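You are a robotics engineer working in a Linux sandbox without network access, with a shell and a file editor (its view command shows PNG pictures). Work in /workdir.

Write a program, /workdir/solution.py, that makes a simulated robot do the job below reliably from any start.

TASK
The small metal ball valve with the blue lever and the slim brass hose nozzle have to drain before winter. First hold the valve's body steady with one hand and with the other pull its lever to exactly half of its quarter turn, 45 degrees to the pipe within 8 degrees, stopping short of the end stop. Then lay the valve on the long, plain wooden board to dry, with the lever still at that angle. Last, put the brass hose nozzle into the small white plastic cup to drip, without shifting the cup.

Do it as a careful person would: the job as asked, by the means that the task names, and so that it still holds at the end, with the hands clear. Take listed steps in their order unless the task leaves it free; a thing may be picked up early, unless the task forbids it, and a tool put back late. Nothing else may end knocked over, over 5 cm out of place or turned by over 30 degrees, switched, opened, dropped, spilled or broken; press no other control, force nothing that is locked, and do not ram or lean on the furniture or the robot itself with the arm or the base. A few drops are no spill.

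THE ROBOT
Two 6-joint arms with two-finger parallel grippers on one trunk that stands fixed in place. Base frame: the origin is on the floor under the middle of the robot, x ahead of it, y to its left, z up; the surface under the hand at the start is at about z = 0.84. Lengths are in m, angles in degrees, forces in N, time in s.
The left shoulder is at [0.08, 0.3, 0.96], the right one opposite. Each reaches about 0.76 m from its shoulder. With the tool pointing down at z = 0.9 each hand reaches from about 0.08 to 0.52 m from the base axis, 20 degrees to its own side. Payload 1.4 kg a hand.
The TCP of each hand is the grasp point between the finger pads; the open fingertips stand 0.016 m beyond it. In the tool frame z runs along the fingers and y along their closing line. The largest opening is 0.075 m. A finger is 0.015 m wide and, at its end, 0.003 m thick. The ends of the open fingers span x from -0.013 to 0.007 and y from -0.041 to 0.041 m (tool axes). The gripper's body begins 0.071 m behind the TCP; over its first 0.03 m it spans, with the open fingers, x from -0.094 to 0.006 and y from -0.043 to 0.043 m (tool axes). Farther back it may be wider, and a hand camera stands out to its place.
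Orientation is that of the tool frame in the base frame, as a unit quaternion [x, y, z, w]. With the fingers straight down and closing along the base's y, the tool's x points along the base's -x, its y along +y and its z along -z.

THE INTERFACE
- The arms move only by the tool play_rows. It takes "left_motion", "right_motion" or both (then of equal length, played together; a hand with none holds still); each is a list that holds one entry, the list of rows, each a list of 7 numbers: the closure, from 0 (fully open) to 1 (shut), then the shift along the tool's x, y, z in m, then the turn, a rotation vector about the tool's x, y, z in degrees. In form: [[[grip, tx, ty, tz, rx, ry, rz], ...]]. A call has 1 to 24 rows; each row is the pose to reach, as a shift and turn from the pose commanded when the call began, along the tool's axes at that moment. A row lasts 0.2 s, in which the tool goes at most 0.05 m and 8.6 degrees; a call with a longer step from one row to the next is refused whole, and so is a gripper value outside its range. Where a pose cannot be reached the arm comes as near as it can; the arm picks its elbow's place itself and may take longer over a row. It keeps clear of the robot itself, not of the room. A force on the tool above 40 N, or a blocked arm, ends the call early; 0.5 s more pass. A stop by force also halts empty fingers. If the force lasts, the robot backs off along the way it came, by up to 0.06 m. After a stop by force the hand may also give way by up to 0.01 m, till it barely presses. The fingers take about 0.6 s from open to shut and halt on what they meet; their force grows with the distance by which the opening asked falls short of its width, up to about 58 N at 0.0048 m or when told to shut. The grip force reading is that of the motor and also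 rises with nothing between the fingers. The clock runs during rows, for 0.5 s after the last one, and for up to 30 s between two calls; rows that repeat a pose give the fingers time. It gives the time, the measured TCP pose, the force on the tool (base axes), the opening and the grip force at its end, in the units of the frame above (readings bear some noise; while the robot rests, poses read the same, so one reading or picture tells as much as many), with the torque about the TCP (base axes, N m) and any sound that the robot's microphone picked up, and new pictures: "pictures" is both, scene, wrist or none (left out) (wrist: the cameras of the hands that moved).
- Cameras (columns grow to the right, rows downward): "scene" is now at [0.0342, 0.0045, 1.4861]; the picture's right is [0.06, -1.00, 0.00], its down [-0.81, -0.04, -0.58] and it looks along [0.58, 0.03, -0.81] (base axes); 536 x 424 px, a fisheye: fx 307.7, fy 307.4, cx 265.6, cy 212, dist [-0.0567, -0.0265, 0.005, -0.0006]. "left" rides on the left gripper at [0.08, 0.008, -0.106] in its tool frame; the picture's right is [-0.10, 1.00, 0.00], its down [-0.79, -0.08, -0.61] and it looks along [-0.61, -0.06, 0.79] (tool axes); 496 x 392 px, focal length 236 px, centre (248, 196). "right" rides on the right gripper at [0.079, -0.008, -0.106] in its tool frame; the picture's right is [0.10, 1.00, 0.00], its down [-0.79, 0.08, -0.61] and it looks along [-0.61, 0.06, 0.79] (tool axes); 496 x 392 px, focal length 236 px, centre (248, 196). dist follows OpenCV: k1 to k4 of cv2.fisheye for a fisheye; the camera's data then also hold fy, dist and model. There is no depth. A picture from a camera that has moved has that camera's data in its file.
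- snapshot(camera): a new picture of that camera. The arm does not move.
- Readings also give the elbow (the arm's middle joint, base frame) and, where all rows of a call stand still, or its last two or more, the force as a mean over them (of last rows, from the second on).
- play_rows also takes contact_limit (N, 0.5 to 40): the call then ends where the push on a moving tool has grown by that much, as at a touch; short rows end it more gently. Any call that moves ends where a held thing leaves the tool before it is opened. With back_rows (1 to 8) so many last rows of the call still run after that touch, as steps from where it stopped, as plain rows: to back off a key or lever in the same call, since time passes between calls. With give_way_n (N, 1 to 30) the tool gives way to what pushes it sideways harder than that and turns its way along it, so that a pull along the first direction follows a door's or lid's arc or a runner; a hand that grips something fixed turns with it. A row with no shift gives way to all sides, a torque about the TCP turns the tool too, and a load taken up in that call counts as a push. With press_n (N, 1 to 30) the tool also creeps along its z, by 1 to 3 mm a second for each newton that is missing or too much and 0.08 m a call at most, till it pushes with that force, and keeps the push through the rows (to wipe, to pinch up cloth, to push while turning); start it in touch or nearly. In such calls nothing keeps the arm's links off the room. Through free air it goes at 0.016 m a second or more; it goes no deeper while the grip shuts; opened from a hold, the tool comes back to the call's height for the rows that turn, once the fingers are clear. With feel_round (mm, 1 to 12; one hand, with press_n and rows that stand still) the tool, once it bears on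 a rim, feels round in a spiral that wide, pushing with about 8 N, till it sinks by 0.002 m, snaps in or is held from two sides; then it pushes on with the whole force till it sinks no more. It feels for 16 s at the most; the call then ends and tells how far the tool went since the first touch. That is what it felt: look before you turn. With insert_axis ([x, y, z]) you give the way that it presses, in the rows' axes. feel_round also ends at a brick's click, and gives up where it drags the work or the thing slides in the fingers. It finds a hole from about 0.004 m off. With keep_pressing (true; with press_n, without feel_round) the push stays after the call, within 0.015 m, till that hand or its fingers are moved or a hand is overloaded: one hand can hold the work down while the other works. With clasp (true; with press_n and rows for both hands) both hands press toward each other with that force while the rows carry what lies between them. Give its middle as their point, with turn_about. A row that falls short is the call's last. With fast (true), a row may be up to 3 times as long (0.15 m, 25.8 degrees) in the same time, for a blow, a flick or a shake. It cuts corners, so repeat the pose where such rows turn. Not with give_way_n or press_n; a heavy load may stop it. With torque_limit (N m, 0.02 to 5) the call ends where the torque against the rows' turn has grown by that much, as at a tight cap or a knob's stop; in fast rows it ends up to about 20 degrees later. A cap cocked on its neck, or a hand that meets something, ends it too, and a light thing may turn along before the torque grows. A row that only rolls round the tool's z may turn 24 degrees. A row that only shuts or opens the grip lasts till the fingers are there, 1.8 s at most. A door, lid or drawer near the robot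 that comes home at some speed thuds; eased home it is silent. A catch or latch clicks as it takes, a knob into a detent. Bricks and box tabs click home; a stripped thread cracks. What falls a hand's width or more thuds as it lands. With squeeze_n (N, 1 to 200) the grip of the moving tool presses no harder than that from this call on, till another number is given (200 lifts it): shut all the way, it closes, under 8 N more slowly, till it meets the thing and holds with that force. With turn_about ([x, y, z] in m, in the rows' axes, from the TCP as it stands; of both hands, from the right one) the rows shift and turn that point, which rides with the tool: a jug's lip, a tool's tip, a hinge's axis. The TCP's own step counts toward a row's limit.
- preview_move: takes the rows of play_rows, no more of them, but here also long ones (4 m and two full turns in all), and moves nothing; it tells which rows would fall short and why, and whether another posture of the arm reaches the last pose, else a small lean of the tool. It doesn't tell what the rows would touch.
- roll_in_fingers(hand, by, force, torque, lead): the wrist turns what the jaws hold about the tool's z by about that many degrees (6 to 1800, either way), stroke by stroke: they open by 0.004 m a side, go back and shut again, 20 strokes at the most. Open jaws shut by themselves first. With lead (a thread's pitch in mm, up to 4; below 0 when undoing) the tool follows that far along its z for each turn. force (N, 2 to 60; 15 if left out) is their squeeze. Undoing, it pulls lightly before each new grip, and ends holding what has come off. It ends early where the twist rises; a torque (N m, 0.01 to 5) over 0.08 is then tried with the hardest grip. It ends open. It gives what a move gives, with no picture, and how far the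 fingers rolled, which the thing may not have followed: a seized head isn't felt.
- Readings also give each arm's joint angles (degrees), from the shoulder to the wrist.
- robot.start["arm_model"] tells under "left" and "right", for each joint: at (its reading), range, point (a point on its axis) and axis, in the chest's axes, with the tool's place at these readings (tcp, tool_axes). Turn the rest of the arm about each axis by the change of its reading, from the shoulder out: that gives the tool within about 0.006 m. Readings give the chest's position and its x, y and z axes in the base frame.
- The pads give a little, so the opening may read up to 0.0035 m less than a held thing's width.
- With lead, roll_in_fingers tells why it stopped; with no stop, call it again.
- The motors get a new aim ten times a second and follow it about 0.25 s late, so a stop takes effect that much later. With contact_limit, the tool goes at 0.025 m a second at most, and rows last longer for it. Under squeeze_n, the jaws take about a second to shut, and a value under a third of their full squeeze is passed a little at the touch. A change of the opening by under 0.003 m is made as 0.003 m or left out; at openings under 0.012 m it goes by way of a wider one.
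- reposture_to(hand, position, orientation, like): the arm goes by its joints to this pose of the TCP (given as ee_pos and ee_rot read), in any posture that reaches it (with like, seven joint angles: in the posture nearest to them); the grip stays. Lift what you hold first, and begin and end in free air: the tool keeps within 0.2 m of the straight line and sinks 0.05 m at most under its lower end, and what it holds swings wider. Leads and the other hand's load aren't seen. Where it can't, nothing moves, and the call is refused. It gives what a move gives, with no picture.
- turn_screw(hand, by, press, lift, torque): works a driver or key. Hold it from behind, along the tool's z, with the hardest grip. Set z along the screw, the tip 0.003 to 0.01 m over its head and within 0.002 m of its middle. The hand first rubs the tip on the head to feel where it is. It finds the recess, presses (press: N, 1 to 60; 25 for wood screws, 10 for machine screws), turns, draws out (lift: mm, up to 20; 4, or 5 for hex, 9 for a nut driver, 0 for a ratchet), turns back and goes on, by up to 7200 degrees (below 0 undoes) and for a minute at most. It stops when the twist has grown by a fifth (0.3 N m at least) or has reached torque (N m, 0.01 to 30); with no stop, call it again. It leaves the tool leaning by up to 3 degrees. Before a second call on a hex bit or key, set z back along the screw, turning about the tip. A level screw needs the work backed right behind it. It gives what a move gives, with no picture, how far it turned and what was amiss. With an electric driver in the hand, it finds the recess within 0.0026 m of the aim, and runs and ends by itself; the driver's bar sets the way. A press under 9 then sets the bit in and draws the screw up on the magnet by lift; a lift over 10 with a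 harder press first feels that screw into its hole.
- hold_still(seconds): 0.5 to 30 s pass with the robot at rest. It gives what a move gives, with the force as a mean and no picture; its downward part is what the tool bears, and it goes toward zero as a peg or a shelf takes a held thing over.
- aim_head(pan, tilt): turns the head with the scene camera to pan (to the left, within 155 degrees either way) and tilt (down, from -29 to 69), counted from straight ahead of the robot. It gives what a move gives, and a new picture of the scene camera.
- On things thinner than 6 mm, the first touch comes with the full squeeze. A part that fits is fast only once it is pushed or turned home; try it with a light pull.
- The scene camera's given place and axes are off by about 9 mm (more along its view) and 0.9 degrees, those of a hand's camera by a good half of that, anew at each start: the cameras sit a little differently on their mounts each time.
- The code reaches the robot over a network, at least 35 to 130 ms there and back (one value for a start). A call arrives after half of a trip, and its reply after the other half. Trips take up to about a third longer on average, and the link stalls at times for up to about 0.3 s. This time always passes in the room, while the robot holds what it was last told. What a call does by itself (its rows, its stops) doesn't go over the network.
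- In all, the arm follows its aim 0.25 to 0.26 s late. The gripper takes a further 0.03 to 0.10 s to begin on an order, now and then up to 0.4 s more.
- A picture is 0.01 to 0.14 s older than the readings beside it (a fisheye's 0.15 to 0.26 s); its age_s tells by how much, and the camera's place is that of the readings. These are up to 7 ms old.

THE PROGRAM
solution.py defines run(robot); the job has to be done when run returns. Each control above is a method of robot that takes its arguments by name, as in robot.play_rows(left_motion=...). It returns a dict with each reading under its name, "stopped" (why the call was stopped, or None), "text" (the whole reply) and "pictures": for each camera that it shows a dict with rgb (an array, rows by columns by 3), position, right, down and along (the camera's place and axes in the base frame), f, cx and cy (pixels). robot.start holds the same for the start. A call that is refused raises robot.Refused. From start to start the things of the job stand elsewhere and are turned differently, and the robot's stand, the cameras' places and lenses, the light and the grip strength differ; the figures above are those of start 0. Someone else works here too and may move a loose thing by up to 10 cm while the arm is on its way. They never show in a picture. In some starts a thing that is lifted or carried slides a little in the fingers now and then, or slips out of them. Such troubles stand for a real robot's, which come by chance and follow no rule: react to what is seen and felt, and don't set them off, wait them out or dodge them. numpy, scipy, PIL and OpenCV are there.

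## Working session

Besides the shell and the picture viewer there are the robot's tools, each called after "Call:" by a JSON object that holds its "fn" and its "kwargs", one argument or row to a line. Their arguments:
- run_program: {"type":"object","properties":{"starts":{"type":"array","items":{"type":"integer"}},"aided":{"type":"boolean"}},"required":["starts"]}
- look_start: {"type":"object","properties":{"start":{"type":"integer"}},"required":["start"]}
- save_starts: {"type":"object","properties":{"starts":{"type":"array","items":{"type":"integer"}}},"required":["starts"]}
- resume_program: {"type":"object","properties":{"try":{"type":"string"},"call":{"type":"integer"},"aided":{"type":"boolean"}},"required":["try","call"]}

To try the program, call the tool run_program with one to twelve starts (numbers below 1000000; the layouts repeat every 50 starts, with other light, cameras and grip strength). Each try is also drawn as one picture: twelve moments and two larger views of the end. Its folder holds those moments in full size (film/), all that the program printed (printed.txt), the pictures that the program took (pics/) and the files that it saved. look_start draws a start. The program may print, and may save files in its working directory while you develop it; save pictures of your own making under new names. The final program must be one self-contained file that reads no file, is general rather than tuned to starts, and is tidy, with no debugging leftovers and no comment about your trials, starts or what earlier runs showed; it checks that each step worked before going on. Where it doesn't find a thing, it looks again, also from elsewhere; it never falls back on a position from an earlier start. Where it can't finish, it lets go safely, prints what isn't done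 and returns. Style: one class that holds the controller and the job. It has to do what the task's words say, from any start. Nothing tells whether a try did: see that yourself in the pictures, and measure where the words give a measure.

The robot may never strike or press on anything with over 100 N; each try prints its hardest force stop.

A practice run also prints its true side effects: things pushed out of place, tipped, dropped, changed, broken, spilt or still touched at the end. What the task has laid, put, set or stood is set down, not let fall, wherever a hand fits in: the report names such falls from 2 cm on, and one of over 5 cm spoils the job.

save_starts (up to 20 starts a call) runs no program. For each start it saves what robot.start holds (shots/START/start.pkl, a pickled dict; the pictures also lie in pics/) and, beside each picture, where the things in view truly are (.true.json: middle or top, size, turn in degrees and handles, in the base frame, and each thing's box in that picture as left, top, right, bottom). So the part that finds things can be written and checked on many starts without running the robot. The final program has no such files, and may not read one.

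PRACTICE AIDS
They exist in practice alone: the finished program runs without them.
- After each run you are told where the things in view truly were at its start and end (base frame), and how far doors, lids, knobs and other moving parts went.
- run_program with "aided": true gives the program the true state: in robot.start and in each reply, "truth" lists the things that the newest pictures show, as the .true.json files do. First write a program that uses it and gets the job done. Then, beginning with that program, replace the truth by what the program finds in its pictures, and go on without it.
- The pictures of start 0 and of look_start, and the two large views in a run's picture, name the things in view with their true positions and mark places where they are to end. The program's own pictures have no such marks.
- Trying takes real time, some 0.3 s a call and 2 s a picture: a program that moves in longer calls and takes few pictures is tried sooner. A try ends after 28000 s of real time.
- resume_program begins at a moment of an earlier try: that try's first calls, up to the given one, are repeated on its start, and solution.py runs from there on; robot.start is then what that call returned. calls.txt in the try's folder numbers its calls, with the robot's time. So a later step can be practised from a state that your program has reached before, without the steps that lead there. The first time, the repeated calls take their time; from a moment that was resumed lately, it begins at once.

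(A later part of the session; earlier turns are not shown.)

```bash
cd /workdir && ls && wc -l src/*.py solution.py && cat src/a_head.py src/b_shapes.py
```

```text
dev
pics
runs
shots
solution.py
src
start0
tab.py
truth.py
    73 src/a_head.py
    70 src/b_shapes.py
   190 src/c_vision.py
   101 src/d_arm.py
   753 src/e_job.py
  1278 solution.py
  2465 total
"""Half-close a ball valve, lay it on the board, and stand the hose nozzle in the cup.

Poses are 4 x 4 matrices in metres and angles are degrees; shapes are drawn in millimetres.
Things are found by fitting the outlines of their shapes to the pictures: the head camera
tells roughly where they stand, and the hand cameras guide the last centimetres.
"""
from contextlib import suppress
from functools import lru_cache
from itertools import product
from types import SimpleNamespace

import cv2
import numpy as np
from numpy.linalg import inv, norm
from scipy import ndimage
from scipy.spatial import ConvexHull
from scipy.spatial.transform import Rotation

TABLE = 0.84
BOARD_TOP = TABLE + 0.02
SIDE = {"left": 1.0, "right": -1.0}


# ---------------------------------------------------------------- poses

def frame(place=(0, 0, 0), axes=np.eye(3)):
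    """Pose from a place and axes; either may be a stack."""
    place, axes = np.asarray(place, float), np.asarray(axes, float)
    pose = np.zeros(np.broadcast_shapes(place.shape[:-1], axes.shape[:-2]) + (4, 4))
    pose[..., :3, :3], pose[..., :3, 3], pose[..., 3, 3] = axes, place, 1
    return pose


def shift(x=0.0, y=0.0, z=0.0):
    return frame(np.stack(np.broadcast_arrays(x, y, z), -1))


def turn(axis, angle):
    vectors = np.asarray(angle, float)[..., None] * np.eye(3)["xyz".index(axis)]
    axes = Rotation.from_rotvec(vectors.reshape(-1, 3), degrees=True).as_matrix()
    return frame(axes=axes.reshape(np.shape(angle) + (3, 3)))


def tool(heading, tilt):
    """Hand with its fingers down, then raised by tilt toward the heading."""
    return turn("z", heading) @ turn("y", 180 - np.asarray(tilt))


def apply(pose, points):
    moved = np.atleast_2d(points) @ np.swapaxes(pose[..., :3, :3], -1, -2) + pose[..., None, :3, 3]
    return moved[..., 0, :] if np.ndim(points) == 1 else moved


def rotation_vector(pose):
    return Rotation.from_matrix(pose[:3, :3]).as_rotvec(degrees=True)


def from_vectors(place, rotation):
    return frame(place, Rotation.from_rotvec(rotation, degrees=True).as_matrix())


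def bearing(vector):
    return np.degrees(np.arctan2(vector[..., 1], vector[..., 0]))


def wrap(angle):
    return (angle + 180) % 360 - 180


def grid(*ranges):
    """All combinations of the values, as one flat array for each range."""
    return [g.ravel() for g in np.meshgrid(*ranges, indexing="ij")]


# ---------------------------------------------------------------- shapes

ROUND = ("cup", "nozzle")


def lathe(*profile, sides=24):
    """Corners of a turned part from (height, radius) pairs."""
    angles = np.arange(sides) * 2 * np.pi / sides
    return np.array([[r * np.cos(a), r * np.sin(a), z] for z, r in profile for a in angles])


def block(xs, ys, zs):
    return np.array(list(product(xs, ys, zs)), float)


def convex_parts(name, lever):
    """Convex parts of a thing, its foot at the origin. The first part bears its colour."""
    if name == "board":
        return [block((-110, 110), (-50, 50), (0, 20))]
    if name == "nozzle":
        return [lathe((14.5, 10.7), (68, 11), (85, 4.3)), lathe((0, 14.2), (15.5, 14.2))]
    if name == "cup":
        return [lathe((0, 35), (60, 36)), lathe((60, 38.7), (66, 38.7)), lathe((65.9, 32), (66.1, 32))]
    arc = np.radians(np.arange(-90, 91, 15))
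    edge = [(14.3, -8), (14.3, 8), *zip(34 + 8 * np.cos(arc), 8 * np.sin(arc))]
    sleeve = np.array([[x, y, z] for x, y in edge for z in (49.2, 51.6)])
    pipe = [lathe((17.5, 15.3), (42.5, 15.3), sides=6), lathe((-17.5, 15.3), (-42.5, 15.3), sides=6),
            lathe((-17.5, 12.5), (-7, 17), (7, 17), (17.5, 12.5)), lathe((-42.6, 7.8), (42.6, 7.8), sides=16)]
    return [apply(turn("z", -lever), sleeve), *(part[:, ::-1] + [0, 0, 17] for part in pipe),
            lathe((30, 6.8), (43.5, 6.8), sides=16), lathe((45.5, 5.5), (51.3, 5.5), sides=12)]


@lru_cache(maxsize=None)
def shape(name, lever=0):
    """Points along all edges of a thing, with what is needed to tell which of them show."""
    parts, rows, planes = convex_parts(name, lever), [], []
    for number, corners in enumerate(parts):
        hull = ConvexHull(corners)
        normals = hull.equations[:, :3]
        planes.append(np.unique(hull.equations.round(5), axis=0) * [1, 1, 1, 0.001])
        for face, side in product(range(len(normals)), range(3)):
            other = hull.neighbors[face, side]
            if other > face and normals[face] @ normals[other] < 0.9995:
                a, b = corners[np.delete(hull.simplices[face], side)]
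                length = norm(b - a)
                count = max(1, round(length / (6 if name == "board" else 2.5)))
                rows += [[*(a + (k + 0.5) / count * (b - a)) / 1000, *(b - a) / length,
                          *normals[face], *normals[other], length / count, number] for k in range(count)]
    rows, corners = np.array(rows), np.vstack(parts) / 1000
    coloured = rows[rows[:, 13] == 0, :3]
    core = (coloured[::len(coloured) // 16] + coloured.mean(0)) / 2
    if name == "board":
        core = block(np.linspace(-95, 95, 9), (-36, -12, 12, 36), (20,)) / 1000
    return dict(name=name, points=rows[:, :3], along=rows[:, 3:6], normals=(rows[:, 6:9], rows[:, 9:12]),
                length=rows[:, 12], coloured=rows[:, 13] == 0, planes=planes, core=core,
                corners=corners, middle=(corners.min(0) + corners.max(0)) / 2,
                size=norm(corners.max(0) - corners.min(0)))


def rolled(angle):
    """The valve, rolled about its pipe."""
    return shift(z=0.017) @ turn("x", angle) @ shift(z=-0.017)


def fallen(name, lever):
    """The ways in which a thing lies after a fall."""
    if name == "valve":
        return list(rolled([-107, 103, 70] if lever > 10 else [-105, 105]))
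    return [shift(-0.042, 0, 0.016) @ turn("y", 98)] if name == "nozzle" else []
```

```bash
cd /workdir && cat src/c_vision.py
```

```text
# ---------------------------------------------------------------- pictures

# How far a fit may stray from its guess: along and about the base's x, y and z.
FLAT = (0.01, 0.01, 0.003, 1, 1, 10)
LOOSE = (0.015, 0.015, 0.015, 4, 4, 8)
NEAR = (0.008, 0.008, 0.008, 1.5, 1.5, 3)
TIGHT = (0.003, 0.003, 0.003, 3, 3, 3)


def camera_pose(picture):
    axes = np.column_stack([picture["right"], picture["down"], picture["along"]])
    return frame(picture["position"], Rotation.from_matrix(axes).as_matrix())


def prepare(picture):
    """Adds the camera's pose and, for each thing, how well each pixel has its colour."""
    rgb, pose = picture["rgb"].astype(np.float32) / 255, camera_pose(picture)
    lab = cv2.cvtColor(rgb, cv2.COLOR_RGB2Lab)
    red, green, blue = cv2.split(cv2.GaussianBlur(rgb, (0, 0), 0.7))
    warmth, redness = (red - blue) / (red + blue + 0.04), (red - green) / (red + green + 0.04)
    warmth -= np.percentile(warmth[red > 0.25], 25).clip(-0.08, 0.08)
    table = block(np.linspace(0.4, 0.7, 20), np.linspace(-0.3, 0.15, 30), [TABLE])
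    table = project(picture, apply(inv(pose), table))
    wood = sample(redness, table)[sample(warmth, table) > 0.04]
    redness -= np.median(wood) if len(wood) else 0
    pattern = norm(cv2.morphologyEx(cv2.blur(lab, (3, 3)), cv2.MORPH_GRADIENT, np.ones((5, 5))), axis=-1)
    board = np.minimum.reduce([(redness / 0.015 - 0.6).clip(0.52), 3.5 - redness / 0.04,
                               warmth / 0.04 - 1, 3 - pattern / 6])
    colours = dict(valve=(-warmth - 0.03) / 0.08, nozzle=(warmth - 0.4) / 0.25,
                   cup=np.minimum(2.2 - abs(warmth - 0.03) / 0.06, red / 0.15 - 1),
                   board=cv2.morphologyEx(board, cv2.MORPH_OPEN, np.ones((5, 5))))
    tints = dict(valve=(0, 0, -1), nozzle=(-0.25, 0.25, 1))  # how they differ from what is around them, in Lab
    if "dist" not in picture:  # a hand camera often sees the lever edge-on, and glare on the nozzle
        colours["valve"] = colours["valve"].clip(0.7)
        del tints["nozzle"]
    return dict(picture, pose=pose, lab=lab, slopes={}, free=np.ones_like(red), tints=tints,
                colour={name: match.clip(0, 1) for name, match in colours.items()})


def only_changes(picture, earlier):
    """The picture, with the colours of the valve and the nozzle only near what has changed since."""
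    now, then = (np.log(cv2.GaussianBlur(np.float32(p["rgb"]), (0, 0), 1) + 20) for p in (picture, earlier))
    here, there = (project(p, apply(inv(camera_pose(p)), [0.55, 0, TABLE])) for p in (picture, earlier))
    then = ndimage.shift(then, [*(here - there)[::-1], 0], order=1, mode="nearest")
    then += np.median((now - then)[then.min(-1) > 4.4], axis=0)
    around = np.ones((5, 5))
    change = norm(now - now.clip(cv2.erode(then, around), cv2.dilate(then, around)), axis=-1)
    near = ndimage.maximum_filter((change / 0.15 - 1).clip(0, 1), 15)
    return dict(picture, colour=dict(valve=near, nozzle=near * picture["colour"]["nozzle"]))


def project(picture, points):
    """Pixels of points that are given in the camera's frame."""
    flat = points[..., :2] / np.maximum(points[..., 2:], 1e-3)
    if "dist" in picture:
        radius = np.maximum(norm(flat, axis=-1, keepdims=True), 1e-9)
        angle = np.arctan(radius)
        flat = flat * angle * np.polyval([*picture["dist"][::-1], 1], angle ** 2) / radius
    return flat * [picture["f"], picture.get("fy", picture["f"])] + [picture["cx"] - 0.5, picture["cy"] - 0.5]


def sample(image, pixels):
    table = pixels.reshape(-1, pixels.shape[-2], 2).astype(np.float32)
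    return cv2.remap(image, table, None, cv2.INTER_LINEAR).reshape(pixels.shape[:-1] + image.shape[2:])


def outline(picture, model, pose):
    """Edge points that show at this pose (camera frame): place, pixel, outward normal, tinted, weight."""
    eye = inv(pose)[:3, 3]
    first, second = (((eye - model["points"]) * normal).sum(1) > 0 for normal in model["normals"])
    crease = (model["normals"][0] * model["normals"][1]).sum(1) < 0.7
    tinted = model["coloured"] & (model["name"] in picture["tints"])
    shown = np.flatnonzero((first != second) | (crease & first & ~tinted))
    for planes in model["planes"]:
        points = model["points"][shown]
        height = points @ planes[:, :3].T + planes[:, 3] + 0.0003
        rate = (eye - points) @ planes[:, :3].T + 1e-12
        enters = np.where(rate < 0, -height / rate, 0).max(1)
        leaves = np.where(rate >= 0, -height / rate, 1).min(1)
        shown = shown[enters >= leaves]
    points, tinted = model["points"][shown], tinted[shown]
    pixels, ahead, outside = (project(picture, apply(pose, points + 0.001 * step))
                              for step in (0, model["along"][shown], sum(model["normals"])[shown]))
    length = norm(ahead - pixels, axis=1) + 1e-9
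    normals = (ahead - pixels)[:, ::-1] * [1, -1] / length[:, None]
    normals *= np.where(((outside - pixels) * normals).sum(1) < 0, -1, 1)[:, None]
    return points, pixels, normals, tinted, length * model["length"][shown] * np.where(tinted, 2.5, 1)


def edge_evidence(picture, model, pixels, normals, tinted, blur=0.7):
    """Strength of the picture's edges across the normals, and how surely (0 to 1) they run that way."""
    if blur not in picture["slopes"]:
        smooth = cv2.GaussianBlur(picture["lab"], (0, 0), blur)
        picture["slopes"][blur] = [cv2.Sobel(smooth, -1, k, 1 - k, scale=(blur + 0.7) / 11.2) for k in (1, 0)]
    gx, gy = (sample(slope, pixels) for slope in picture["slopes"][blur])
    nx, ny = np.float32(normals[:, :1]), np.float32(normals[:, 1:])
    tint = np.float32(picture["tints"].get(model["name"], (0, 0, 0)))
    across, along = (np.where(tinted, -g @ tint, np.sqrt(np.einsum("...k,...k", g, g)))
                     for g in (gx * nx + gy * ny, gx * ny - gy * nx))
    across = np.maximum(across, 0) * sample(picture["free"], pixels)
    return across, across ** 2 / (across ** 2 + 4 * along ** 2 + 9)


def match(picture, model, pose, moves=np.zeros((1, 3)), blur=0.7):
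    """How well (0 to 1) the picture shows the thing at this pose (camera frame) after each move."""
    points, _, normals, tinted, weight = outline(picture, model, pose)
    if len(moves) > 1:
        every = slice(None, None, len(points) // 60 + 1)
        points, normals, tinted, weight = points[every], normals[every], tinted[every], weight[every]
    pixels = project(picture, apply(pose, points) + moves[:, None])
    seen = np.maximum(sample(picture["free"], pixels) @ weight, 0.6 * weight.sum())
    edges = edge_evidence(picture, model, pixels, normals, tinted, blur)[1] @ weight / seen
    core = project(picture, apply(pose, model["core"]) + moves[:, None])
    free = sample(picture["free"], core)
    colour = ((sample(picture["colour"][model["name"]], core) * free).sum(1) + 1) / (free.sum(1) + 2)
    return edges * np.minimum(1, 0.1 + colour)


def refine(picture, model, pose, prior, spread, reaches):
    """Draws a pose (camera frame) onto the picture's edges, within a spread (base axes) about the prior."""
    axes = np.kron(np.eye(2), (picture["pose"] @ prior)[:3, :3])
    stiffness = axes.T @ np.diag(np.r_[spread[:3], np.radians(spread[3:])] ** -2) @ axes
    stiffness[5, 5] += 1e5 * (model["name"] in ROUND)
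    middle = model["middle"]
    for reach in reaches:
        points, pixels, normals, tinted, weight = outline(picture, model, pose)
        steps = np.linspace(-2 * reach, 2 * reach, 25)
        strength, sure = edge_evidence(picture, model, pixels + steps[:, None, None] * normals, normals, tinted)
        peak = (strength[1:-1] >= strength[:-2]) & (strength[1:-1] > strength[2:])
        appeal = np.sqrt(strength) * sure * np.exp(-0.5 * (steps / reach) ** 2)[:, None]
        best, each = (appeal[1:-1] * peak).argmax(0) + 1, np.arange(len(points))
        low, top, high = (strength[best + k, each] for k in (-1, 0, 1))
        between = np.clip(0.5 * (low - high) / np.minimum(low - 2 * top + high, -1e-6), -0.5, 0.5)
        miss = steps[best] + (steps[1] - steps[0]) * between
        weight = weight * sure[best, each] * peak[best - 1, each] / 12
        nudges = [*np.eye(3), *(np.cross(axis, points - middle) for axis in np.eye(3))]
        slope = np.stack([((project(picture, apply(pose, points + 1e-4 * nudge)) - pixels) * normals).sum(1)
                          for nudge in nudges], 1) * 1e4
        drift = inv(prior) @ pose
        drift = np.r_[apply(drift, middle) - middle, np.radians(rotation_vector(drift))]
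        change = np.zeros(6)
        for _ in range(5):
            trust = weight / ((reach / 2) ** 2 + (miss - slope @ change) ** 2)
            change = np.linalg.solve(slope.T @ (slope * trust[:, None]) + stiffness,
                                     slope.T @ (trust * miss) - stiffness @ drift)
        pose = pose @ from_vectors(middle + change[:3], np.degrees(change[3:])) @ frame(-middle)
    return pose


def search(picture, model, poses, reach, spread, keep=6):
    """Best match and pose (base frame) of a thing within reach of any of the poses, along the table."""
    view = inv(picture["pose"])
    pixel = norm(apply(view @ poses[0], model["middle"])) / picture["f"]
    step = max(1.5 * pixel, model["size"] / 30)
    blur = round(max(0.7, 0.6 * step / pixel), 1)
    span = np.arange(-int(reach / step), int(reach / step) + 1) * step
    moves = np.column_stack(grid(span, span, [0]))
    found = []
    for pose in poses:
        scores = match(picture, model, view @ pose, moves @ view[:3, :3].T, blur).reshape(len(span), -1)
        peaks = np.flatnonzero(scores == ndimage.maximum_filter(scores, 5))
        found += [(scores.flat[k], frame(moves[k]) @ pose) for k in peaks]
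    reaches = np.geomspace(2.5 * blur, 1.2, 6)
    fits = [refine(picture, model, view @ pose, view @ pose, spread, reaches)
            for _, pose in sorted(found, key=lambda pair: -pair[0])[:keep]]
    score, pose = max(((match(picture, model, fit)[0], fit) for fit in fits), key=lambda pair: pair[0])
    return score, picture["pose"] @ pose


def search_table(picture, model, rests, support):
    """Best match and pose of a thing anywhere on the table, resting in one of the given ways."""
    x, y = grid(np.arange(0.35, 0.85, 0.08), np.arange(-0.4, 0.41, 0.08))
    cells = shift(x, y, support(model["name"], x, y))
    colour = ndimage.maximum_filter(cv2.blur(picture["colour"][model["name"]], (3, 3)), 45)
    likely = sample(colour, project(picture, apply(inv(picture["pose"]) @ cells, model["middle"]))) > 0.5
    poses = [cell @ rest for cell in cells[likely] for rest in rests]
    spread = FLAT if "dist" in picture else LOOSE
    return search(picture, model, poses, 0.044, spread, keep=14) if poses else (0.0, np.eye(4))


def fit_lever(picture, pose):
    """Best match, lever angle and pose (camera frame) of a valve that is about at this pose."""
    angle = 45
    for span, step in ((51, 6), (6, 2), (2, 1)):
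        angles = range(angle - span, angle + span + 1, step)
        fits = [refine(picture, shape("valve", each), pose, pose, TIGHT, (3, 2, 1.2)) for each in angles]
        scores = [match(picture, shape("valve", each), fit)[0] for each, fit in zip(angles, fits)]
        angle, pose = angles[np.argmax(scores)], fits[np.argmax(scores)]
    return max(scores), angle, pose
```

```bash
cd /workdir && cat src/d_arm.py
```

```text
# ---------------------------------------------------------------- arm and hand

LIMITS = np.array([[-140, 140], [-88, 118], [2, 175], [-88, 88], [-88, 88], [-118, 118]])
UPPER_ARM, FOREARM, WRIST, CRANK = 0.264, 0.2522, 0.074, 13.75
FLANGE = np.array([0.044, 0, 0.1663])
FINGERTIPS = np.array([[0.0049, -0.0396, 0.016], [0.0049, 0.0396, 0.016]])
WIDEST = 0.075


def shoulder(hand):
    return np.array([0.06, 0.3 * SIDE[hand], 0.96])


def joints_for(hand, poses):
    """Joint angles for tool poses, and the reach that is left over."""
    x, z = poses[..., :3, 0], poses[..., :3, 2]
    wrist = apply(poses, -FLANGE) - shoulder(hand)
    azimuth = np.radians(bearing(wrist))
    out = np.stack([np.cos(azimuth), np.sin(azimuth), 0 * azimuth], -1)
    swing = np.arcsin((z * np.cross([0, 0, 1], out)).sum(-1).clip(-1, 1))
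    pitch = np.arctan2((z * out).sum(-1), z[..., 2]) % (2 * np.pi)
    ahead = norm(wrist[..., :2], axis=-1) - 0.02 - WRIST * np.sin(pitch)
    above = wrist[..., 2] - WRIST * np.cos(pitch)
    span = np.hypot(ahead, above)
    bend = np.arccos(((span ** 2 - UPPER_ARM ** 2 - FOREARM ** 2) / (2 * UPPER_ARM * FOREARM)).clip(-1, 1))
    lift = np.arctan2(ahead, above) - np.arctan2(FOREARM * np.sin(bend), UPPER_ARM + FOREARM * np.cos(bend))
    elbow = bend + np.radians(CRANK)
    unrolled = out * np.cos(pitch)[..., None] - np.sin(pitch)[..., None] * [0, 0, 1]
    roll = np.arctan2((x * np.cross(z, unrolled)).sum(-1), (x * unrolled).sum(-1))
    angles = np.stack([azimuth, lift, elbow, pitch - lift - elbow, swing, roll], -1)
    return np.degrees(angles), UPPER_ARM + FOREARM - span


def poses_for(hand, angles):
    azimuth, lift, elbow, nod, swing, roll = angles.T
    return (frame(shoulder(hand)) @ turn("z", azimuth) @ shift(x=0.02) @ turn("y", lift) @ shift(z=UPPER_ARM)
            @ turn("y", elbow - CRANK) @ shift(z=FOREARM) @ turn("y", nod + CRANK) @ shift(z=WRIST)
            @ turn("x", -swing) @ turn("z", roll) @ frame(FLANGE))


def eased(hand, pose):
    """A pose near this one at which the arm is neither stretched nor at the end of a joint."""
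    inward = (shoulder(hand) - apply(pose, -FLANGE)) * [1, 1, 0]
    pose = frame(inward / norm(inward) * 1.2 * max(0, 0.008 - joints_for(hand, pose)[1])) @ pose
    angles = joints_for(hand, pose[None])[0].clip(LIMITS[:, 0] + 7, LIMITS[:, 1] - 7)
    return poses_for(hand, angles)[0]


def hand_parts(opening):
    """Points all over the hand (tool frame): both fingers, the body, the wrist and the camera."""
    finger = np.array([[x, 500 * opening + y, 16 - back]
                       for back in np.linspace(0, 87, 7) for y in (0, 3 + 0.22 * back)
                       for x in np.linspace(-10 - 0.95 * back, 7, 2 + int(back / 20))])
    body = block(np.linspace(-94, 6, 6), np.linspace(-52, 52, 6), (-75, -105))
    wrist = lathe(*((z, 38) for z in range(-250, -120, 30)), sides=10) - [44, 0, 0]
    camera = np.vstack([block((70, 85, 100), (-22, 0, 22), (-128, -97)), block((25, 48), (-10, 10), (-112,))])
    return [part / 1000 for part in (finger, finger * [1, -1, 1], body, wrist, camera)]


def standoff(grasp, back):
    """The hand drawn back from a grasp, and a little up."""
    return shift(z=0.3 * back) @ grasp @ shift(z=-back)


def distance_to(name, pose, points):
    """Distance of points from a box or cylinder around a thing."""
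    model = shape(name)
    half = model["corners"].max(0) - model["middle"]
    x, y, z = np.moveaxis(abs(apply(inv(pose), points) - model["middle"]), -1, 0)
    sides = [np.hypot(x, y) - half[0]] if name in ROUND else [x - half[0], y - half[1]]
    beyond = np.stack([*sides, z - half[2]])
    return norm(beyond.clip(0), axis=0) + beyond.max(0).clip(None, 0)


def strain(room):
    """Cost that is 0 with a full margin (room 1) and grows steeply as the margin runs out."""
    return (1 - room).clip(0) ** 2 + 10 * (0.15 - room).clip(0)


def camera_offset(picture, camera):
    """How far a hand's camera sits from its given place, judged by the dark tips of the open fingers.

    None where they do not stand out against a bright ground.
    """
    across = []
    for u, v in project(picture, apply(inv(camera), FINGERTIPS)).round().astype(int):
        patch = picture["lab"][v - 22:v + 45, u - 40:u + 41, 0]
        ground = np.median(patch[:10])
        patch = cv2.resize(patch, None, fx=4, fy=4, interpolation=cv2.INTER_CUBIC)
        dark, _ = ndimage.label(patch < ground / 2 + 7.5)
        rows, columns = np.nonzero(dark == np.bincount(dark[-8:].ravel(), minlength=2)[1:].argmax() + 1)
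        if ground < 55 or not len(rows) or rows.min() < 8:
            return None
        apex = columns[rows < rows.min() + 8].mean() + 0.5
        right, down = apex / 4 + u - 40 - picture["cx"], rows.min() / 4 + v - 22 - picture["cy"]
        ray = camera[:3, :3] @ [right, down, picture["f"]]
        across.append(np.eye(3) - np.outer(ray, ray) / (ray @ ray))
    place = np.linalg.solve(sum(across), sum(a @ tip for a, tip in zip(across, FINGERTIPS)))
    offset = place - camera[:3, 3]
    return offset if norm(offset) < 0.02 and norm(across[0] @ (FINGERTIPS[0] - place)) < 0.0015 else None
```

```bash
cd /workdir && sed -n 1,400p src/e_job.py
```

```text
# ---------------------------------------------------------------- the job

LEVER_GOAL = 45
PINCH = shift(0.032, 0, 0.06) @ tool(0, -64)       # the hand on the lever, in the lever's frame
SWEEP = np.array([*turn("z", (10, -25, -63)) @ PINCH, *turn("z", (0, -LEVER_GOAL)) @ PINCH @ shift(z=-0.065)])
SURE = {"valve": 0.36, "board": 0.42, "nozzle": 0.32, "cup": 0.46}
DETOUR = 3.0                                       # cost of setting a thing down to take it anew
HOPELESS = 30.0


class Job:
    """Controller and job. A step that goes wrong raises RuntimeError and is tried again."""

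    def __init__(self, robot):
        self.robot, self.reading = robot, robot.start
        self.closure = dict.fromkeys(SIDE, 0.0)
        self.mount = {hand: inv(self.pose(hand)) @ camera_pose(robot.start["pictures"][hand]) for hand in SIDE}
        self.mount_error = dict.fromkeys(SIDE, np.zeros(3))
        self.head_error = np.zeros(3)                  # how far the head camera misplaces things
        self.first_overview = self.overview = None     # the head camera's pictures of the table
        self.things = {}                               # name -> pose of what stands free
        self.load = None                               # the grasp by which a thing is held
        self.failed_grasps = []
        self.entry_costs = {}
        self.lever = 0

    # ------------------------------------------------------------ moving

    def pose(self, hand):
        axes = Rotation.from_quat(self.reading[hand + "_ee_rot"]).as_matrix()
        return frame(self.reading[hand + "_ee_pos"], axes)

    def width(self, hand):
        return self.reading[hand + "_gripper_width"]

    def holds(self, hand):
        return self.load is not None and self.load.hand == hand

    def gap(self, hand, goal):
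        """How far the hand is from a pose; 3 degrees count as a centimetre."""
        miss = inv(self.pose(hand)) @ goal
        return max(norm(miss[:3, 3]), norm(rotation_vector(miss)) / 300)

    def note(self, reading):
        self.reading = reading
        if self.load and self.width(self.load.hand) < self.load.width - 0.005:
            raise RuntimeError(f"the {self.load.name} slipped")
        if reading["stopped"]:
            raise RuntimeError(f"a move was stopped: {reading['stopped']}")

    def play(self, hand, path):
        """Plays one row for each pose. Rows count from the measured pose, which makes up for the sag."""
        origin = self.pose(hand)
        for first in range(0, len(path), 24):
            steps = inv(origin) @ path[first:first + 24]
            rows = [[self.closure[hand], *step[:3, 3].tolist(), *rotation_vector(step).tolist()] for step in steps]
            self.note(self.robot.play_rows(**{hand + "_motion": [rows]}))
            origin = origin @ steps[-1]
            if "out of reach" in self.reading["text"] or self.gap(hand, origin) > 0.04:
                return

    def reposture(self, hand, goal):
        """Goes to a near pose by the joints, into the posture that the plans reckon with."""
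        azimuth, lift, elbow, nod, swing, roll = joints_for(hand, goal)[0].tolist()
        side = SIDE[hand]
        self.note(self.robot.reposture_to(hand=hand, position=goal[:3, 3].tolist(),
                                          orientation=Rotation.from_matrix(goal[:3, :3]).as_quat().tolist(),
                                          like=[-side * azimuth, lift, 0, elbow, nod, 90 + side * swing, -side * roll]))

    def glide(self, hand, goal, step=0.015):
        """Moves in a straight line."""
        start = self.pose(hand)
        change = inv(start) @ goal
        place, rotation = change[:3, 3], rotation_vector(change)
        count = int(max(norm(place) / step, norm(rotation) / 5)) + 1
        self.play(hand, np.array([start @ from_vectors(place * k, rotation * k)
                                  for k in np.arange(1, count + 1) / count]))

    def settle(self, hand, goal, within=0.002):
        """Glides to a pose and works off what the joints' friction leaves over, asking less as it goes on."""
        for leniency in (1, 1, 1, 1.3, 1.7, 2, 2.5, 3):
            miss = inv(self.pose(hand)) @ goal
            square = norm(rotation_vector(miss)) < 2.5 * leniency
            if square and norm(miss[:3, 3]) < within * leniency:
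                return
            self.glide(hand, self.pose(hand) @ frame(miss[:3, 3]) if square else goal)

    def route(self, hand, goal):
        """Poses on the way to a goal, by the joints, over the lowest arch that keeps clear of everything."""
        start, routes = self.pose(hand), []
        for rise in (0, 0.03, 0.06, 0.1, 0.14):
            top = min(start[2, 3], goal[2, 3]) + rise
            corners = [eased(hand, shift(z=top - end[2, 3]) @ end) for end in (start, goal) if top > end[2, 3] + 0.01]
            angles = joints_for(hand, np.array([start, *corners, goal]))[0]
            path = poses_for(hand, np.vstack([np.linspace(a, b, 80) for a, b in zip(angles, angles[1:])]))
            gone = norm(path[::4, :3, 3] - start[:3, 3], axis=1)
            left = norm(path[::4, :3, 3] - goal[:3, 3], axis=1)
            gaps = self.clearance(hand, path[::4], self.width(hand))
            wanted = np.minimum(gaps[0] + gone / 2, gaps[-1] + left / 2).clip(None, 0.035)
            routes.append(((wanted - gaps).max() + rise / 20, path))
        path = min(routes, key=lambda route: route[0])[1]
        steps = inv(path[:-1]) @ path[1:]
        turns = np.degrees(Rotation.from_matrix(steps[:, :3, :3]).magnitude())
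        pace = 0.022 if self.holds(hand) else 0.032
        rows = np.r_[0, np.cumsum(np.maximum(norm(steps[:, :3, 3], axis=1) / pace, turns / 5.5))]
        shares = np.linspace(0, 1, int(rows[-1] * 1.1) + 4)[1:]
        shares -= np.sin(2 * np.pi * shares) / 25
        return path[np.interp(shares * rows[-1], rows, np.arange(len(path))).round().astype(int)]

    def travel(self, hand, goal):
        """Goes to a pose; where the arm cannot follow the route, it takes a new posture and goes on."""
        for _ in range(3):
            self.play(hand, self.route(hand, goal))
            if self.gap(hand, goal) > 0.03:
                self.reposture(hand, eased(hand, shift(z=0.01) @ self.pose(hand)))
            if self.gap(hand, goal) < 0.03:
                return
        raise RuntimeError(f"the {hand} arm does not get where it should")

    def grip(self, hand, opening):
        self.closure[hand] = float(np.clip(1 - opening / WIDEST, 0, 1))
        self.play(hand, np.array([self.pose(hand)] * 4))

    def park(self, hand):
        """Takes the hand out of the head camera's view; a load stays above the place it came from."""
        home = shift(0.33, 0.36 * SIDE[hand], 1.03) @ tool(0, 10)
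        if self.holds(hand):
            home = eased(hand, shift(z=0.08) @ self.load.origin)
        if self.gap(hand, home) > 0.03:
            self.travel(hand, home)

    def lower(self, goal):
        """Lowers the load to about the hand's goal, until something bears it.

        The joints' friction also halts the hand, so the higher it halts, the longer it is pushed on.
        """
        hand, lag = self.load.hand, 0.0
        height = self.pose(hand)[2, 3] - goal[2, 3]
        while lag < min(0.005 + 1.5 * max(0, height + 0.003), 0.045):
            if height < -0.035:
                raise RuntimeError(f"nothing is there to bear the {self.load.name}")
            step = max(0.005, height / 2)
            self.glide(hand, frame(goal[:3, 3] + [0, 0, height - step], self.pose(hand)[:3, :3]), step=0.004)
            sunk = height - (self.pose(hand)[2, 3] - goal[2, 3])
            height, lag = height - sunk, lag + step - sunk if sunk < 0.6 * step else 0.0
        if height > 0.018:
            raise RuntimeError(f"the {self.load.name} does not come down")

    # ------------------------------------------------------------ seeing

    def model(self, name):
        return shape(name, self.lever if name == "valve" else 0)

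    def middle(self, name, pose):
        return apply(pose, self.model(name)["middle"])

    def look(self, camera, subject=None):
        """A new picture, with the hands blanked out, and their load unless it is the subject."""
        picture = prepare(self.robot.snapshot(camera=camera)["pictures"][camera])
        if camera in SIDE:
            picture["tool"] = picture["pose"] @ inv(self.mount[camera])
            picture["pose"] = picture["tool"] @ frame(self.mount_error[camera]) @ self.mount[camera]
            front = np.array([[7, 0, 15], [7, 2, 15], [7, 0, -70], [7, 30, -70]]) / 1000
            front[:, 1] += self.width(camera) / 2
            covers = [apply(picture["tool"], front * [1, side, 1]) for side in (-1, 1)]
        else:
            picture["pose"][:3, 3] -= self.head_error
            covers = [apply(self.pose(hand), part) for hand in SIDE for part in hand_parts(self.width(hand))]
        if self.load and self.load.name != subject:
            covers.append(apply(self.pose(self.load.hand) @ self.load.hold, self.model(self.load.name)["corners"]))
        for cover in covers:
            pixels = project(picture, apply(inv(picture["pose"]), cover)).round().astype(np.int32)
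            cv2.fillConvexPoly(picture["free"], cv2.convexHull(pixels), 0)
        return picture

    def calibrate(self):
        """Finds each hand camera's true place from where it sees the fingertips, in two pictures that agree."""
        for hand, side in SIDE.items():
            offsets, self.closure[hand] = [], 0.0
            for y, heading, tilt in ((0.22, 20, 10), (0.17, 25, 12), (0.25, 0, 15), (0.12, 30, 15), (0.2, 0, 35)):
                self.travel(hand, shift(0.4, y * side, 1.01) @ tool(-heading * side, tilt))
                offset = camera_offset(self.look(hand), self.mount[hand])
                if offset is None:
                    continue
                offsets.append(offset)
                agreeing = [other for other in offsets if norm(other - offset) < 0.0015]
                self.mount_error[hand] = np.median(agreeing if len(agreeing) > 1 else offsets, axis=0)
                if len(agreeing) > 1:
                    break
            self.park(hand)

    def support(self, name, x, y):
        """Height of what bears a thing at this place."""
        if name not in ("valve", "nozzle") or "board" not in self.things:
            return TABLE + 0 * x
        inside = distance_to("board", self.things["board"], shift(x, y, TABLE + 0.01)[..., :3, 3]) < 0
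        return np.where(inside, BOARD_TOP, TABLE)

    def rests(self, name, upset=False):
        """The ways in which a thing may rest at the origin: upright, or upset."""
        if upset:
            return [turn("z", yaw) @ way for way in fallen(name, self.lever) for yaw in range(0, 360, 15)]
        return list(turn("z", {"valve": range(0, 360, 15), "board": range(0, 180, 6)}.get(name, [0])))

    def grounded(self, name, seen):
        """The pose at rest that comes nearest to one that was seen."""
        way = max([np.eye(4), *fallen(name, self.lever)], key=lambda way: way[2, :3] @ seen[2, :3])
        axis = 2 if name == "nozzle" and way[2, 2] < 0.5 else 0
        pose = turn("z", bearing(seen[:3, axis])) @ way
        place = self.middle(name, seen)
        return shift(*(place - self.middle(name, pose))[:2], self.support(name, *place[:2])) @ pose

    def overviews(self):
        """Pictures of the table: from the head, then in turns from the head aimed elsewhere and from a hand."""
        for hand in SIDE:
            self.park(hand)
        self.note(self.robot.aim_head(pan=0, tilt=42))
        self.overview = self.look("scene")
        self.first_overview = self.first_overview or self.overview
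        yield "scene", self.overview
        for hand, side in SIDE.items():
            self.note(self.robot.aim_head(pan=14 * side, tilt=36 - 6 * side))
            yield "scene", self.look("scene")
            if not self.load:
                self.travel(hand, shift(0.4, 0.15 * side, 1.08) @ tool(-25 * side, 25))
                picture = self.look(hand)
                self.park(hand)
                yield hand, picture

    def spot(self, picture, name):
        """Best match and pose of a thing anywhere in a picture."""
        model = self.model(name)
        score, pose = search_table(picture, model, self.rests(name), self.support)
        rival, other, known = 0.0, None, self.things.get(name)
        if name in ("board", "cup"):  # they do not get far
            if known is not None and norm((pose - known)[:2, 3]) > 0.13:
                rival, other = search(picture, model, known @ turn("z", range(-30, 31, 6)), 0.1, FLAT)
                rival *= 1.3
        elif picture is self.overview and score < 1.3 * SURE[name]:  # what is upset lies where something has changed
            altered = only_changes(picture, self.first_overview)
            rival, other = search_table(altered, model, self.rests(name, upset=True), self.support)
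            rival *= 0.9
        return (rival, other) if rival > score else (score, pose)

    def vote(self, name, finds):
        """The pose that the cameras back most strongly, and how strongly. The head's word counts most."""
        def backing(pose):
            near = [(camera, score) for camera, score, other in finds
                    if norm(self.middle(name, other) - self.middle(name, pose)) < 0.06]
            return sum(weight * max([score for by, score in near if by == camera], default=0)
                       for camera, weight in (("scene", 1), ("left", 0.6), ("right", 0.6)))
        pose = max((pose for _, _, pose in finds), key=backing)
        return backing(pose), self.grounded(name, pose)

    def survey(self, *names):
        """Finds things on the table, looking again and from elsewhere until it is sure of them."""
        self.entry_costs.clear()
        finds = {name: [] for name in names if not self.load or name != self.load.name}
        belief = dict.fromkeys(finds, 0.0)
        for camera, picture in self.overviews():
            for name in [name for name in finds if belief[name] < SURE[name]]:
                finds[name].append((camera, *self.spot(picture, name)))
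                belief[name], self.things[name] = self.vote(name, finds[name])
            if all(belief[name] >= SURE[name] for name in finds):
                return
        for name in finds:
            if belief[name] < 0.6 * SURE[name]:
                raise RuntimeError(f"the {name} is not in sight")

    def fit(self, picture, name, guesses, reach, spread=LOOSE):
        """Best match and pose of a thing near a guess, or near any of several."""
        guesses = [shift(z=z * spread[2]) @ guess for guess in np.reshape(guesses, (-1, 4, 4)) for z in (-0.8, 0, 0.8)]
        return search(picture, self.model(name), guesses, reach, spread, keep=min(5 + len(guesses) // 5, 20))

    def sight(self, picture, name, guesses, reach=0.015, spread=LOOSE, least=0.28):
        """Pose of a thing that has to show near a guess."""
        score, pose = self.fit(picture, name, guesses, reach, spread)
        if score < least:
            raise RuntimeError(f"the {name} is not where it was")
        return pose

    def find(self, hand, name):
        """Pose of a thing near its known place, from a hand's camera. It may rest otherwise than thought."""
        picture, known = self.look(hand), self.things[name]
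        score, pose = self.fit(picture, name, shift(z=[-0.004, 0.016]) @ known, 0.04)
        if score < 0.55:
            x, y, _ = self.middle(name, known)
            rests = shift(x, y, self.support(name, x, y)) @ (self.rests(name) + self.rests(name, upset=True))
            rival, other = self.fit(picture, name, shift(z=0.006) @ rests, 0.04)
            if 0.9 * rival > score:
                score, pose = rival, other
        if score < 0.35:
            raise RuntimeError(f"the {name} is not where it was")
        return pose

    def relocate(self, name, seen):
        """Puts a thing's place right. A small correction goes for all that the head camera has placed."""
        pose = self.grounded(name, seen)
        change = (self.middle(name, pose) - self.middle(name, self.things[name])) * [1, 1, 0]
        if norm(self.head_error - change) < 0.035 and pose[2, :3] @ self.things[name][2, :3] > 0.9:
            self.head_error = self.head_error - change
            self.things = {other: frame(change) @ place for other, place in self.things.items()}
        self.things[name] = pose

    def confirm_cup(self):
        """Makes sure with the head camera that nobody has moved the cup."""
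        score, pose = self.spot(self.look("scene"), "cup")
        if score > SURE["cup"] and norm((pose - self.things["cup"])[:2, 3]) > 0.025:
            raise RuntimeError("the cup is not where it was")

    def nozzle_in_cup(self):
        """Whether the head camera sees brass in the cup's mouth."""
        self.survey("cup")
        picture = self.overview
        mouth = np.vstack([lathe((66, radius)) for radius in range(4, 28, 3)]) / 1000
        pixels = project(picture, apply(inv(picture["pose"]) @ self.things["cup"], mouth))
        return (sample(picture["colour"]["nozzle"], pixels) > 0.3).mean() > 0.06

    # ------------------------------------------------------------ planning

    def clearance(self, hand, poses, opening, skip=()):
        """Least distance, at each pose, of the hand and its load from the table and the things."""
        cloud = np.vstack(hand_parts(opening))
        if self.holds(hand):
            cloud = np.vstack([cloud, apply(self.load.hold, self.model(self.load.name)["points"][::25])])
        points = apply(poses, cloud)
        heights = points[..., 2] - TABLE
        if skip:  # the fingers have to come near the table to take or leave a thing
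            heights = heights + 0.02 * (norm(cloud, axis=1) < 0.085)
        gaps = [distance_to(name, pose, points) for name, pose in self.things.items() if name not in skip]
        return np.minimum.reduce([heights, *gaps]).min(-1)

    def burden(self, hand, moves, opening, skip=()):
        """Cost of each sequence of poses, by how near it comes to the arm's limits and to things."""
        angles, spare = joints_for(hand, moves)
        room = np.minimum(angles - LIMITS[:, 0], LIMITS[:, 1] - angles)
        room[..., 3::2] *= np.cos(np.radians(angles[..., 4:5])).clip(0.4)  # a swung wrist needs more of these
        cost = strain(room.min((-2, -1)) / 13) + strain(spare.min(-1) / 0.02)
        usable = cost < 8
        if usable.any():
            cost[usable] += 2 * strain(self.clearance(hand, moves[usable], opening, skip).min(-1) / 0.025)
        return np.where(usable, cost, cost + HOPELESS)

    def valve_grasps(self, valve):
        """Grasps of the valve's hexagons, the holds once the jaws have squared it up, and their costs."""
        roll = np.degrees(np.arctan2(valve[2, 1], valve[2, 2]))
        flat = np.clip(60 * round(roll / 60), -120, 60)
        bank = np.clip(roll - flat, -30, 30)
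        end, slant, tilt = grid((-1, 1), range(-35, 36, 5), range(16, 53, 4))
        places = shift(0.031 * end, 0, 0.021 + abs(bank) / 6000)
        grasps = valve @ rolled(bank - roll) @ places @ tool(90 + 90 * end + slant, tilt)
        holds = inv(rolled(-flat) @ places @ tool(90 + 90 * end, tilt))
        cost = (slant / 30) ** 4 + abs(slant) / 100 + ((tilt - 38) / 40) ** 2
        if self.lever > 10:  # the lever stands in the way of these
            cost += HOPELESS * ((end > 0) | (abs(slant) > 20))
        return grasps, holds, rolled(flat), cost, np.where(end < 0, 0, DETOUR)

    def nozzle_grasps(self, hand, nozzle):
        """Grasps of the standing or lying nozzle, the holds that they give, and their costs."""
        if nozzle[2, 2] > 0.5:
            tilt, heading = grid(range(30, 71, 5), range(-90, 91, 10))
            squared = grasps = frame(apply(nozzle, [0, 0, 0.063])) @ tool(heading, tilt)
            rest, cost = np.eye(4), ((tilt - 50) / 40) ** 2
        else:
            tilt, heading, slant = grid(range(-35, 51, 5), (0, 180), range(-40, 41, 10))
            places = (nozzle @ shift(z=np.where((tilt < -10) & (heading == 0), 0.06, 0.04)))[:, :3, 3]
            places[:, 2] = nozzle[2, 3] + 0.002
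            squared = frame(places) @ tool(bearing(nozzle[:3, 2]) + heading, tilt)
            grasps = frame(places) @ tool(bearing(nozzle[:3, 2]) + heading + slant, tilt)
            rest, cost = fallen("nozzle", 0)[0], (tilt.clip(0) / 60) ** 2 + (slant / 30) ** 2
        holds = inv(squared) @ nozzle
        slopes = np.degrees(np.arctan2(-holds[:, 0, 2], -holds[:, 2, 2])).round()
        for slope in slopes[(slopes > 0) & (slopes < 85)]:
            if (hand, slope) not in self.entry_costs:
                self.entry_costs[hand, slope] = self.choose_entry(hand, inv(shift(z=0.063) @ tool(0, slope)))[0]
        onward = np.array([self.entry_costs.get((hand, slope), np.inf) for slope in slopes])
        return grasps, holds, rest, cost, onward.clip(None, DETOUR)

    def choose_grasp(self, name, pose):
        """The best grasp of a thing at this pose. It is direct if the job can go on from it."""
        options = []
        for hand in ("right",) if name == "valve" else SIDE:
            found = self.valve_grasps(pose) if name == "valve" else self.nozzle_grasps(hand, pose)
            grasps, holds, rest, extra, onward = found
            moves = np.stack([grasps, standoff(grasps, 0.055), shift(z=0.025) @ grasps], 1)
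            shunned = sum(1.5 * (norm((grasps - failed) * [1, 1, 1, 8], axis=(1, 2)) < 0.35)
                          for by, failed in self.failed_grasps if by == hand)
            for opening in (WIDEST, 0.052):
                cost = self.burden(hand, moves, opening, skip=(name,)) + extra + onward + shunned
                if opening < WIDEST:
                    cost += 0.3 + 3 * extra
                k = cost.argmin()
                options.append(SimpleNamespace(name=name, hand=hand, cost=cost[k], pose=inv(pose) @ grasps[k],
                                               opening=opening, hold=holds[k], rest=rest, direct=onward[k] < DETOUR))
        return min(options, key=lambda option: option.cost)

    def choose_nudge(self):
        """Cost, and first and last pose (valve's frame), of the push that best frees the valve for a grasp."""
```

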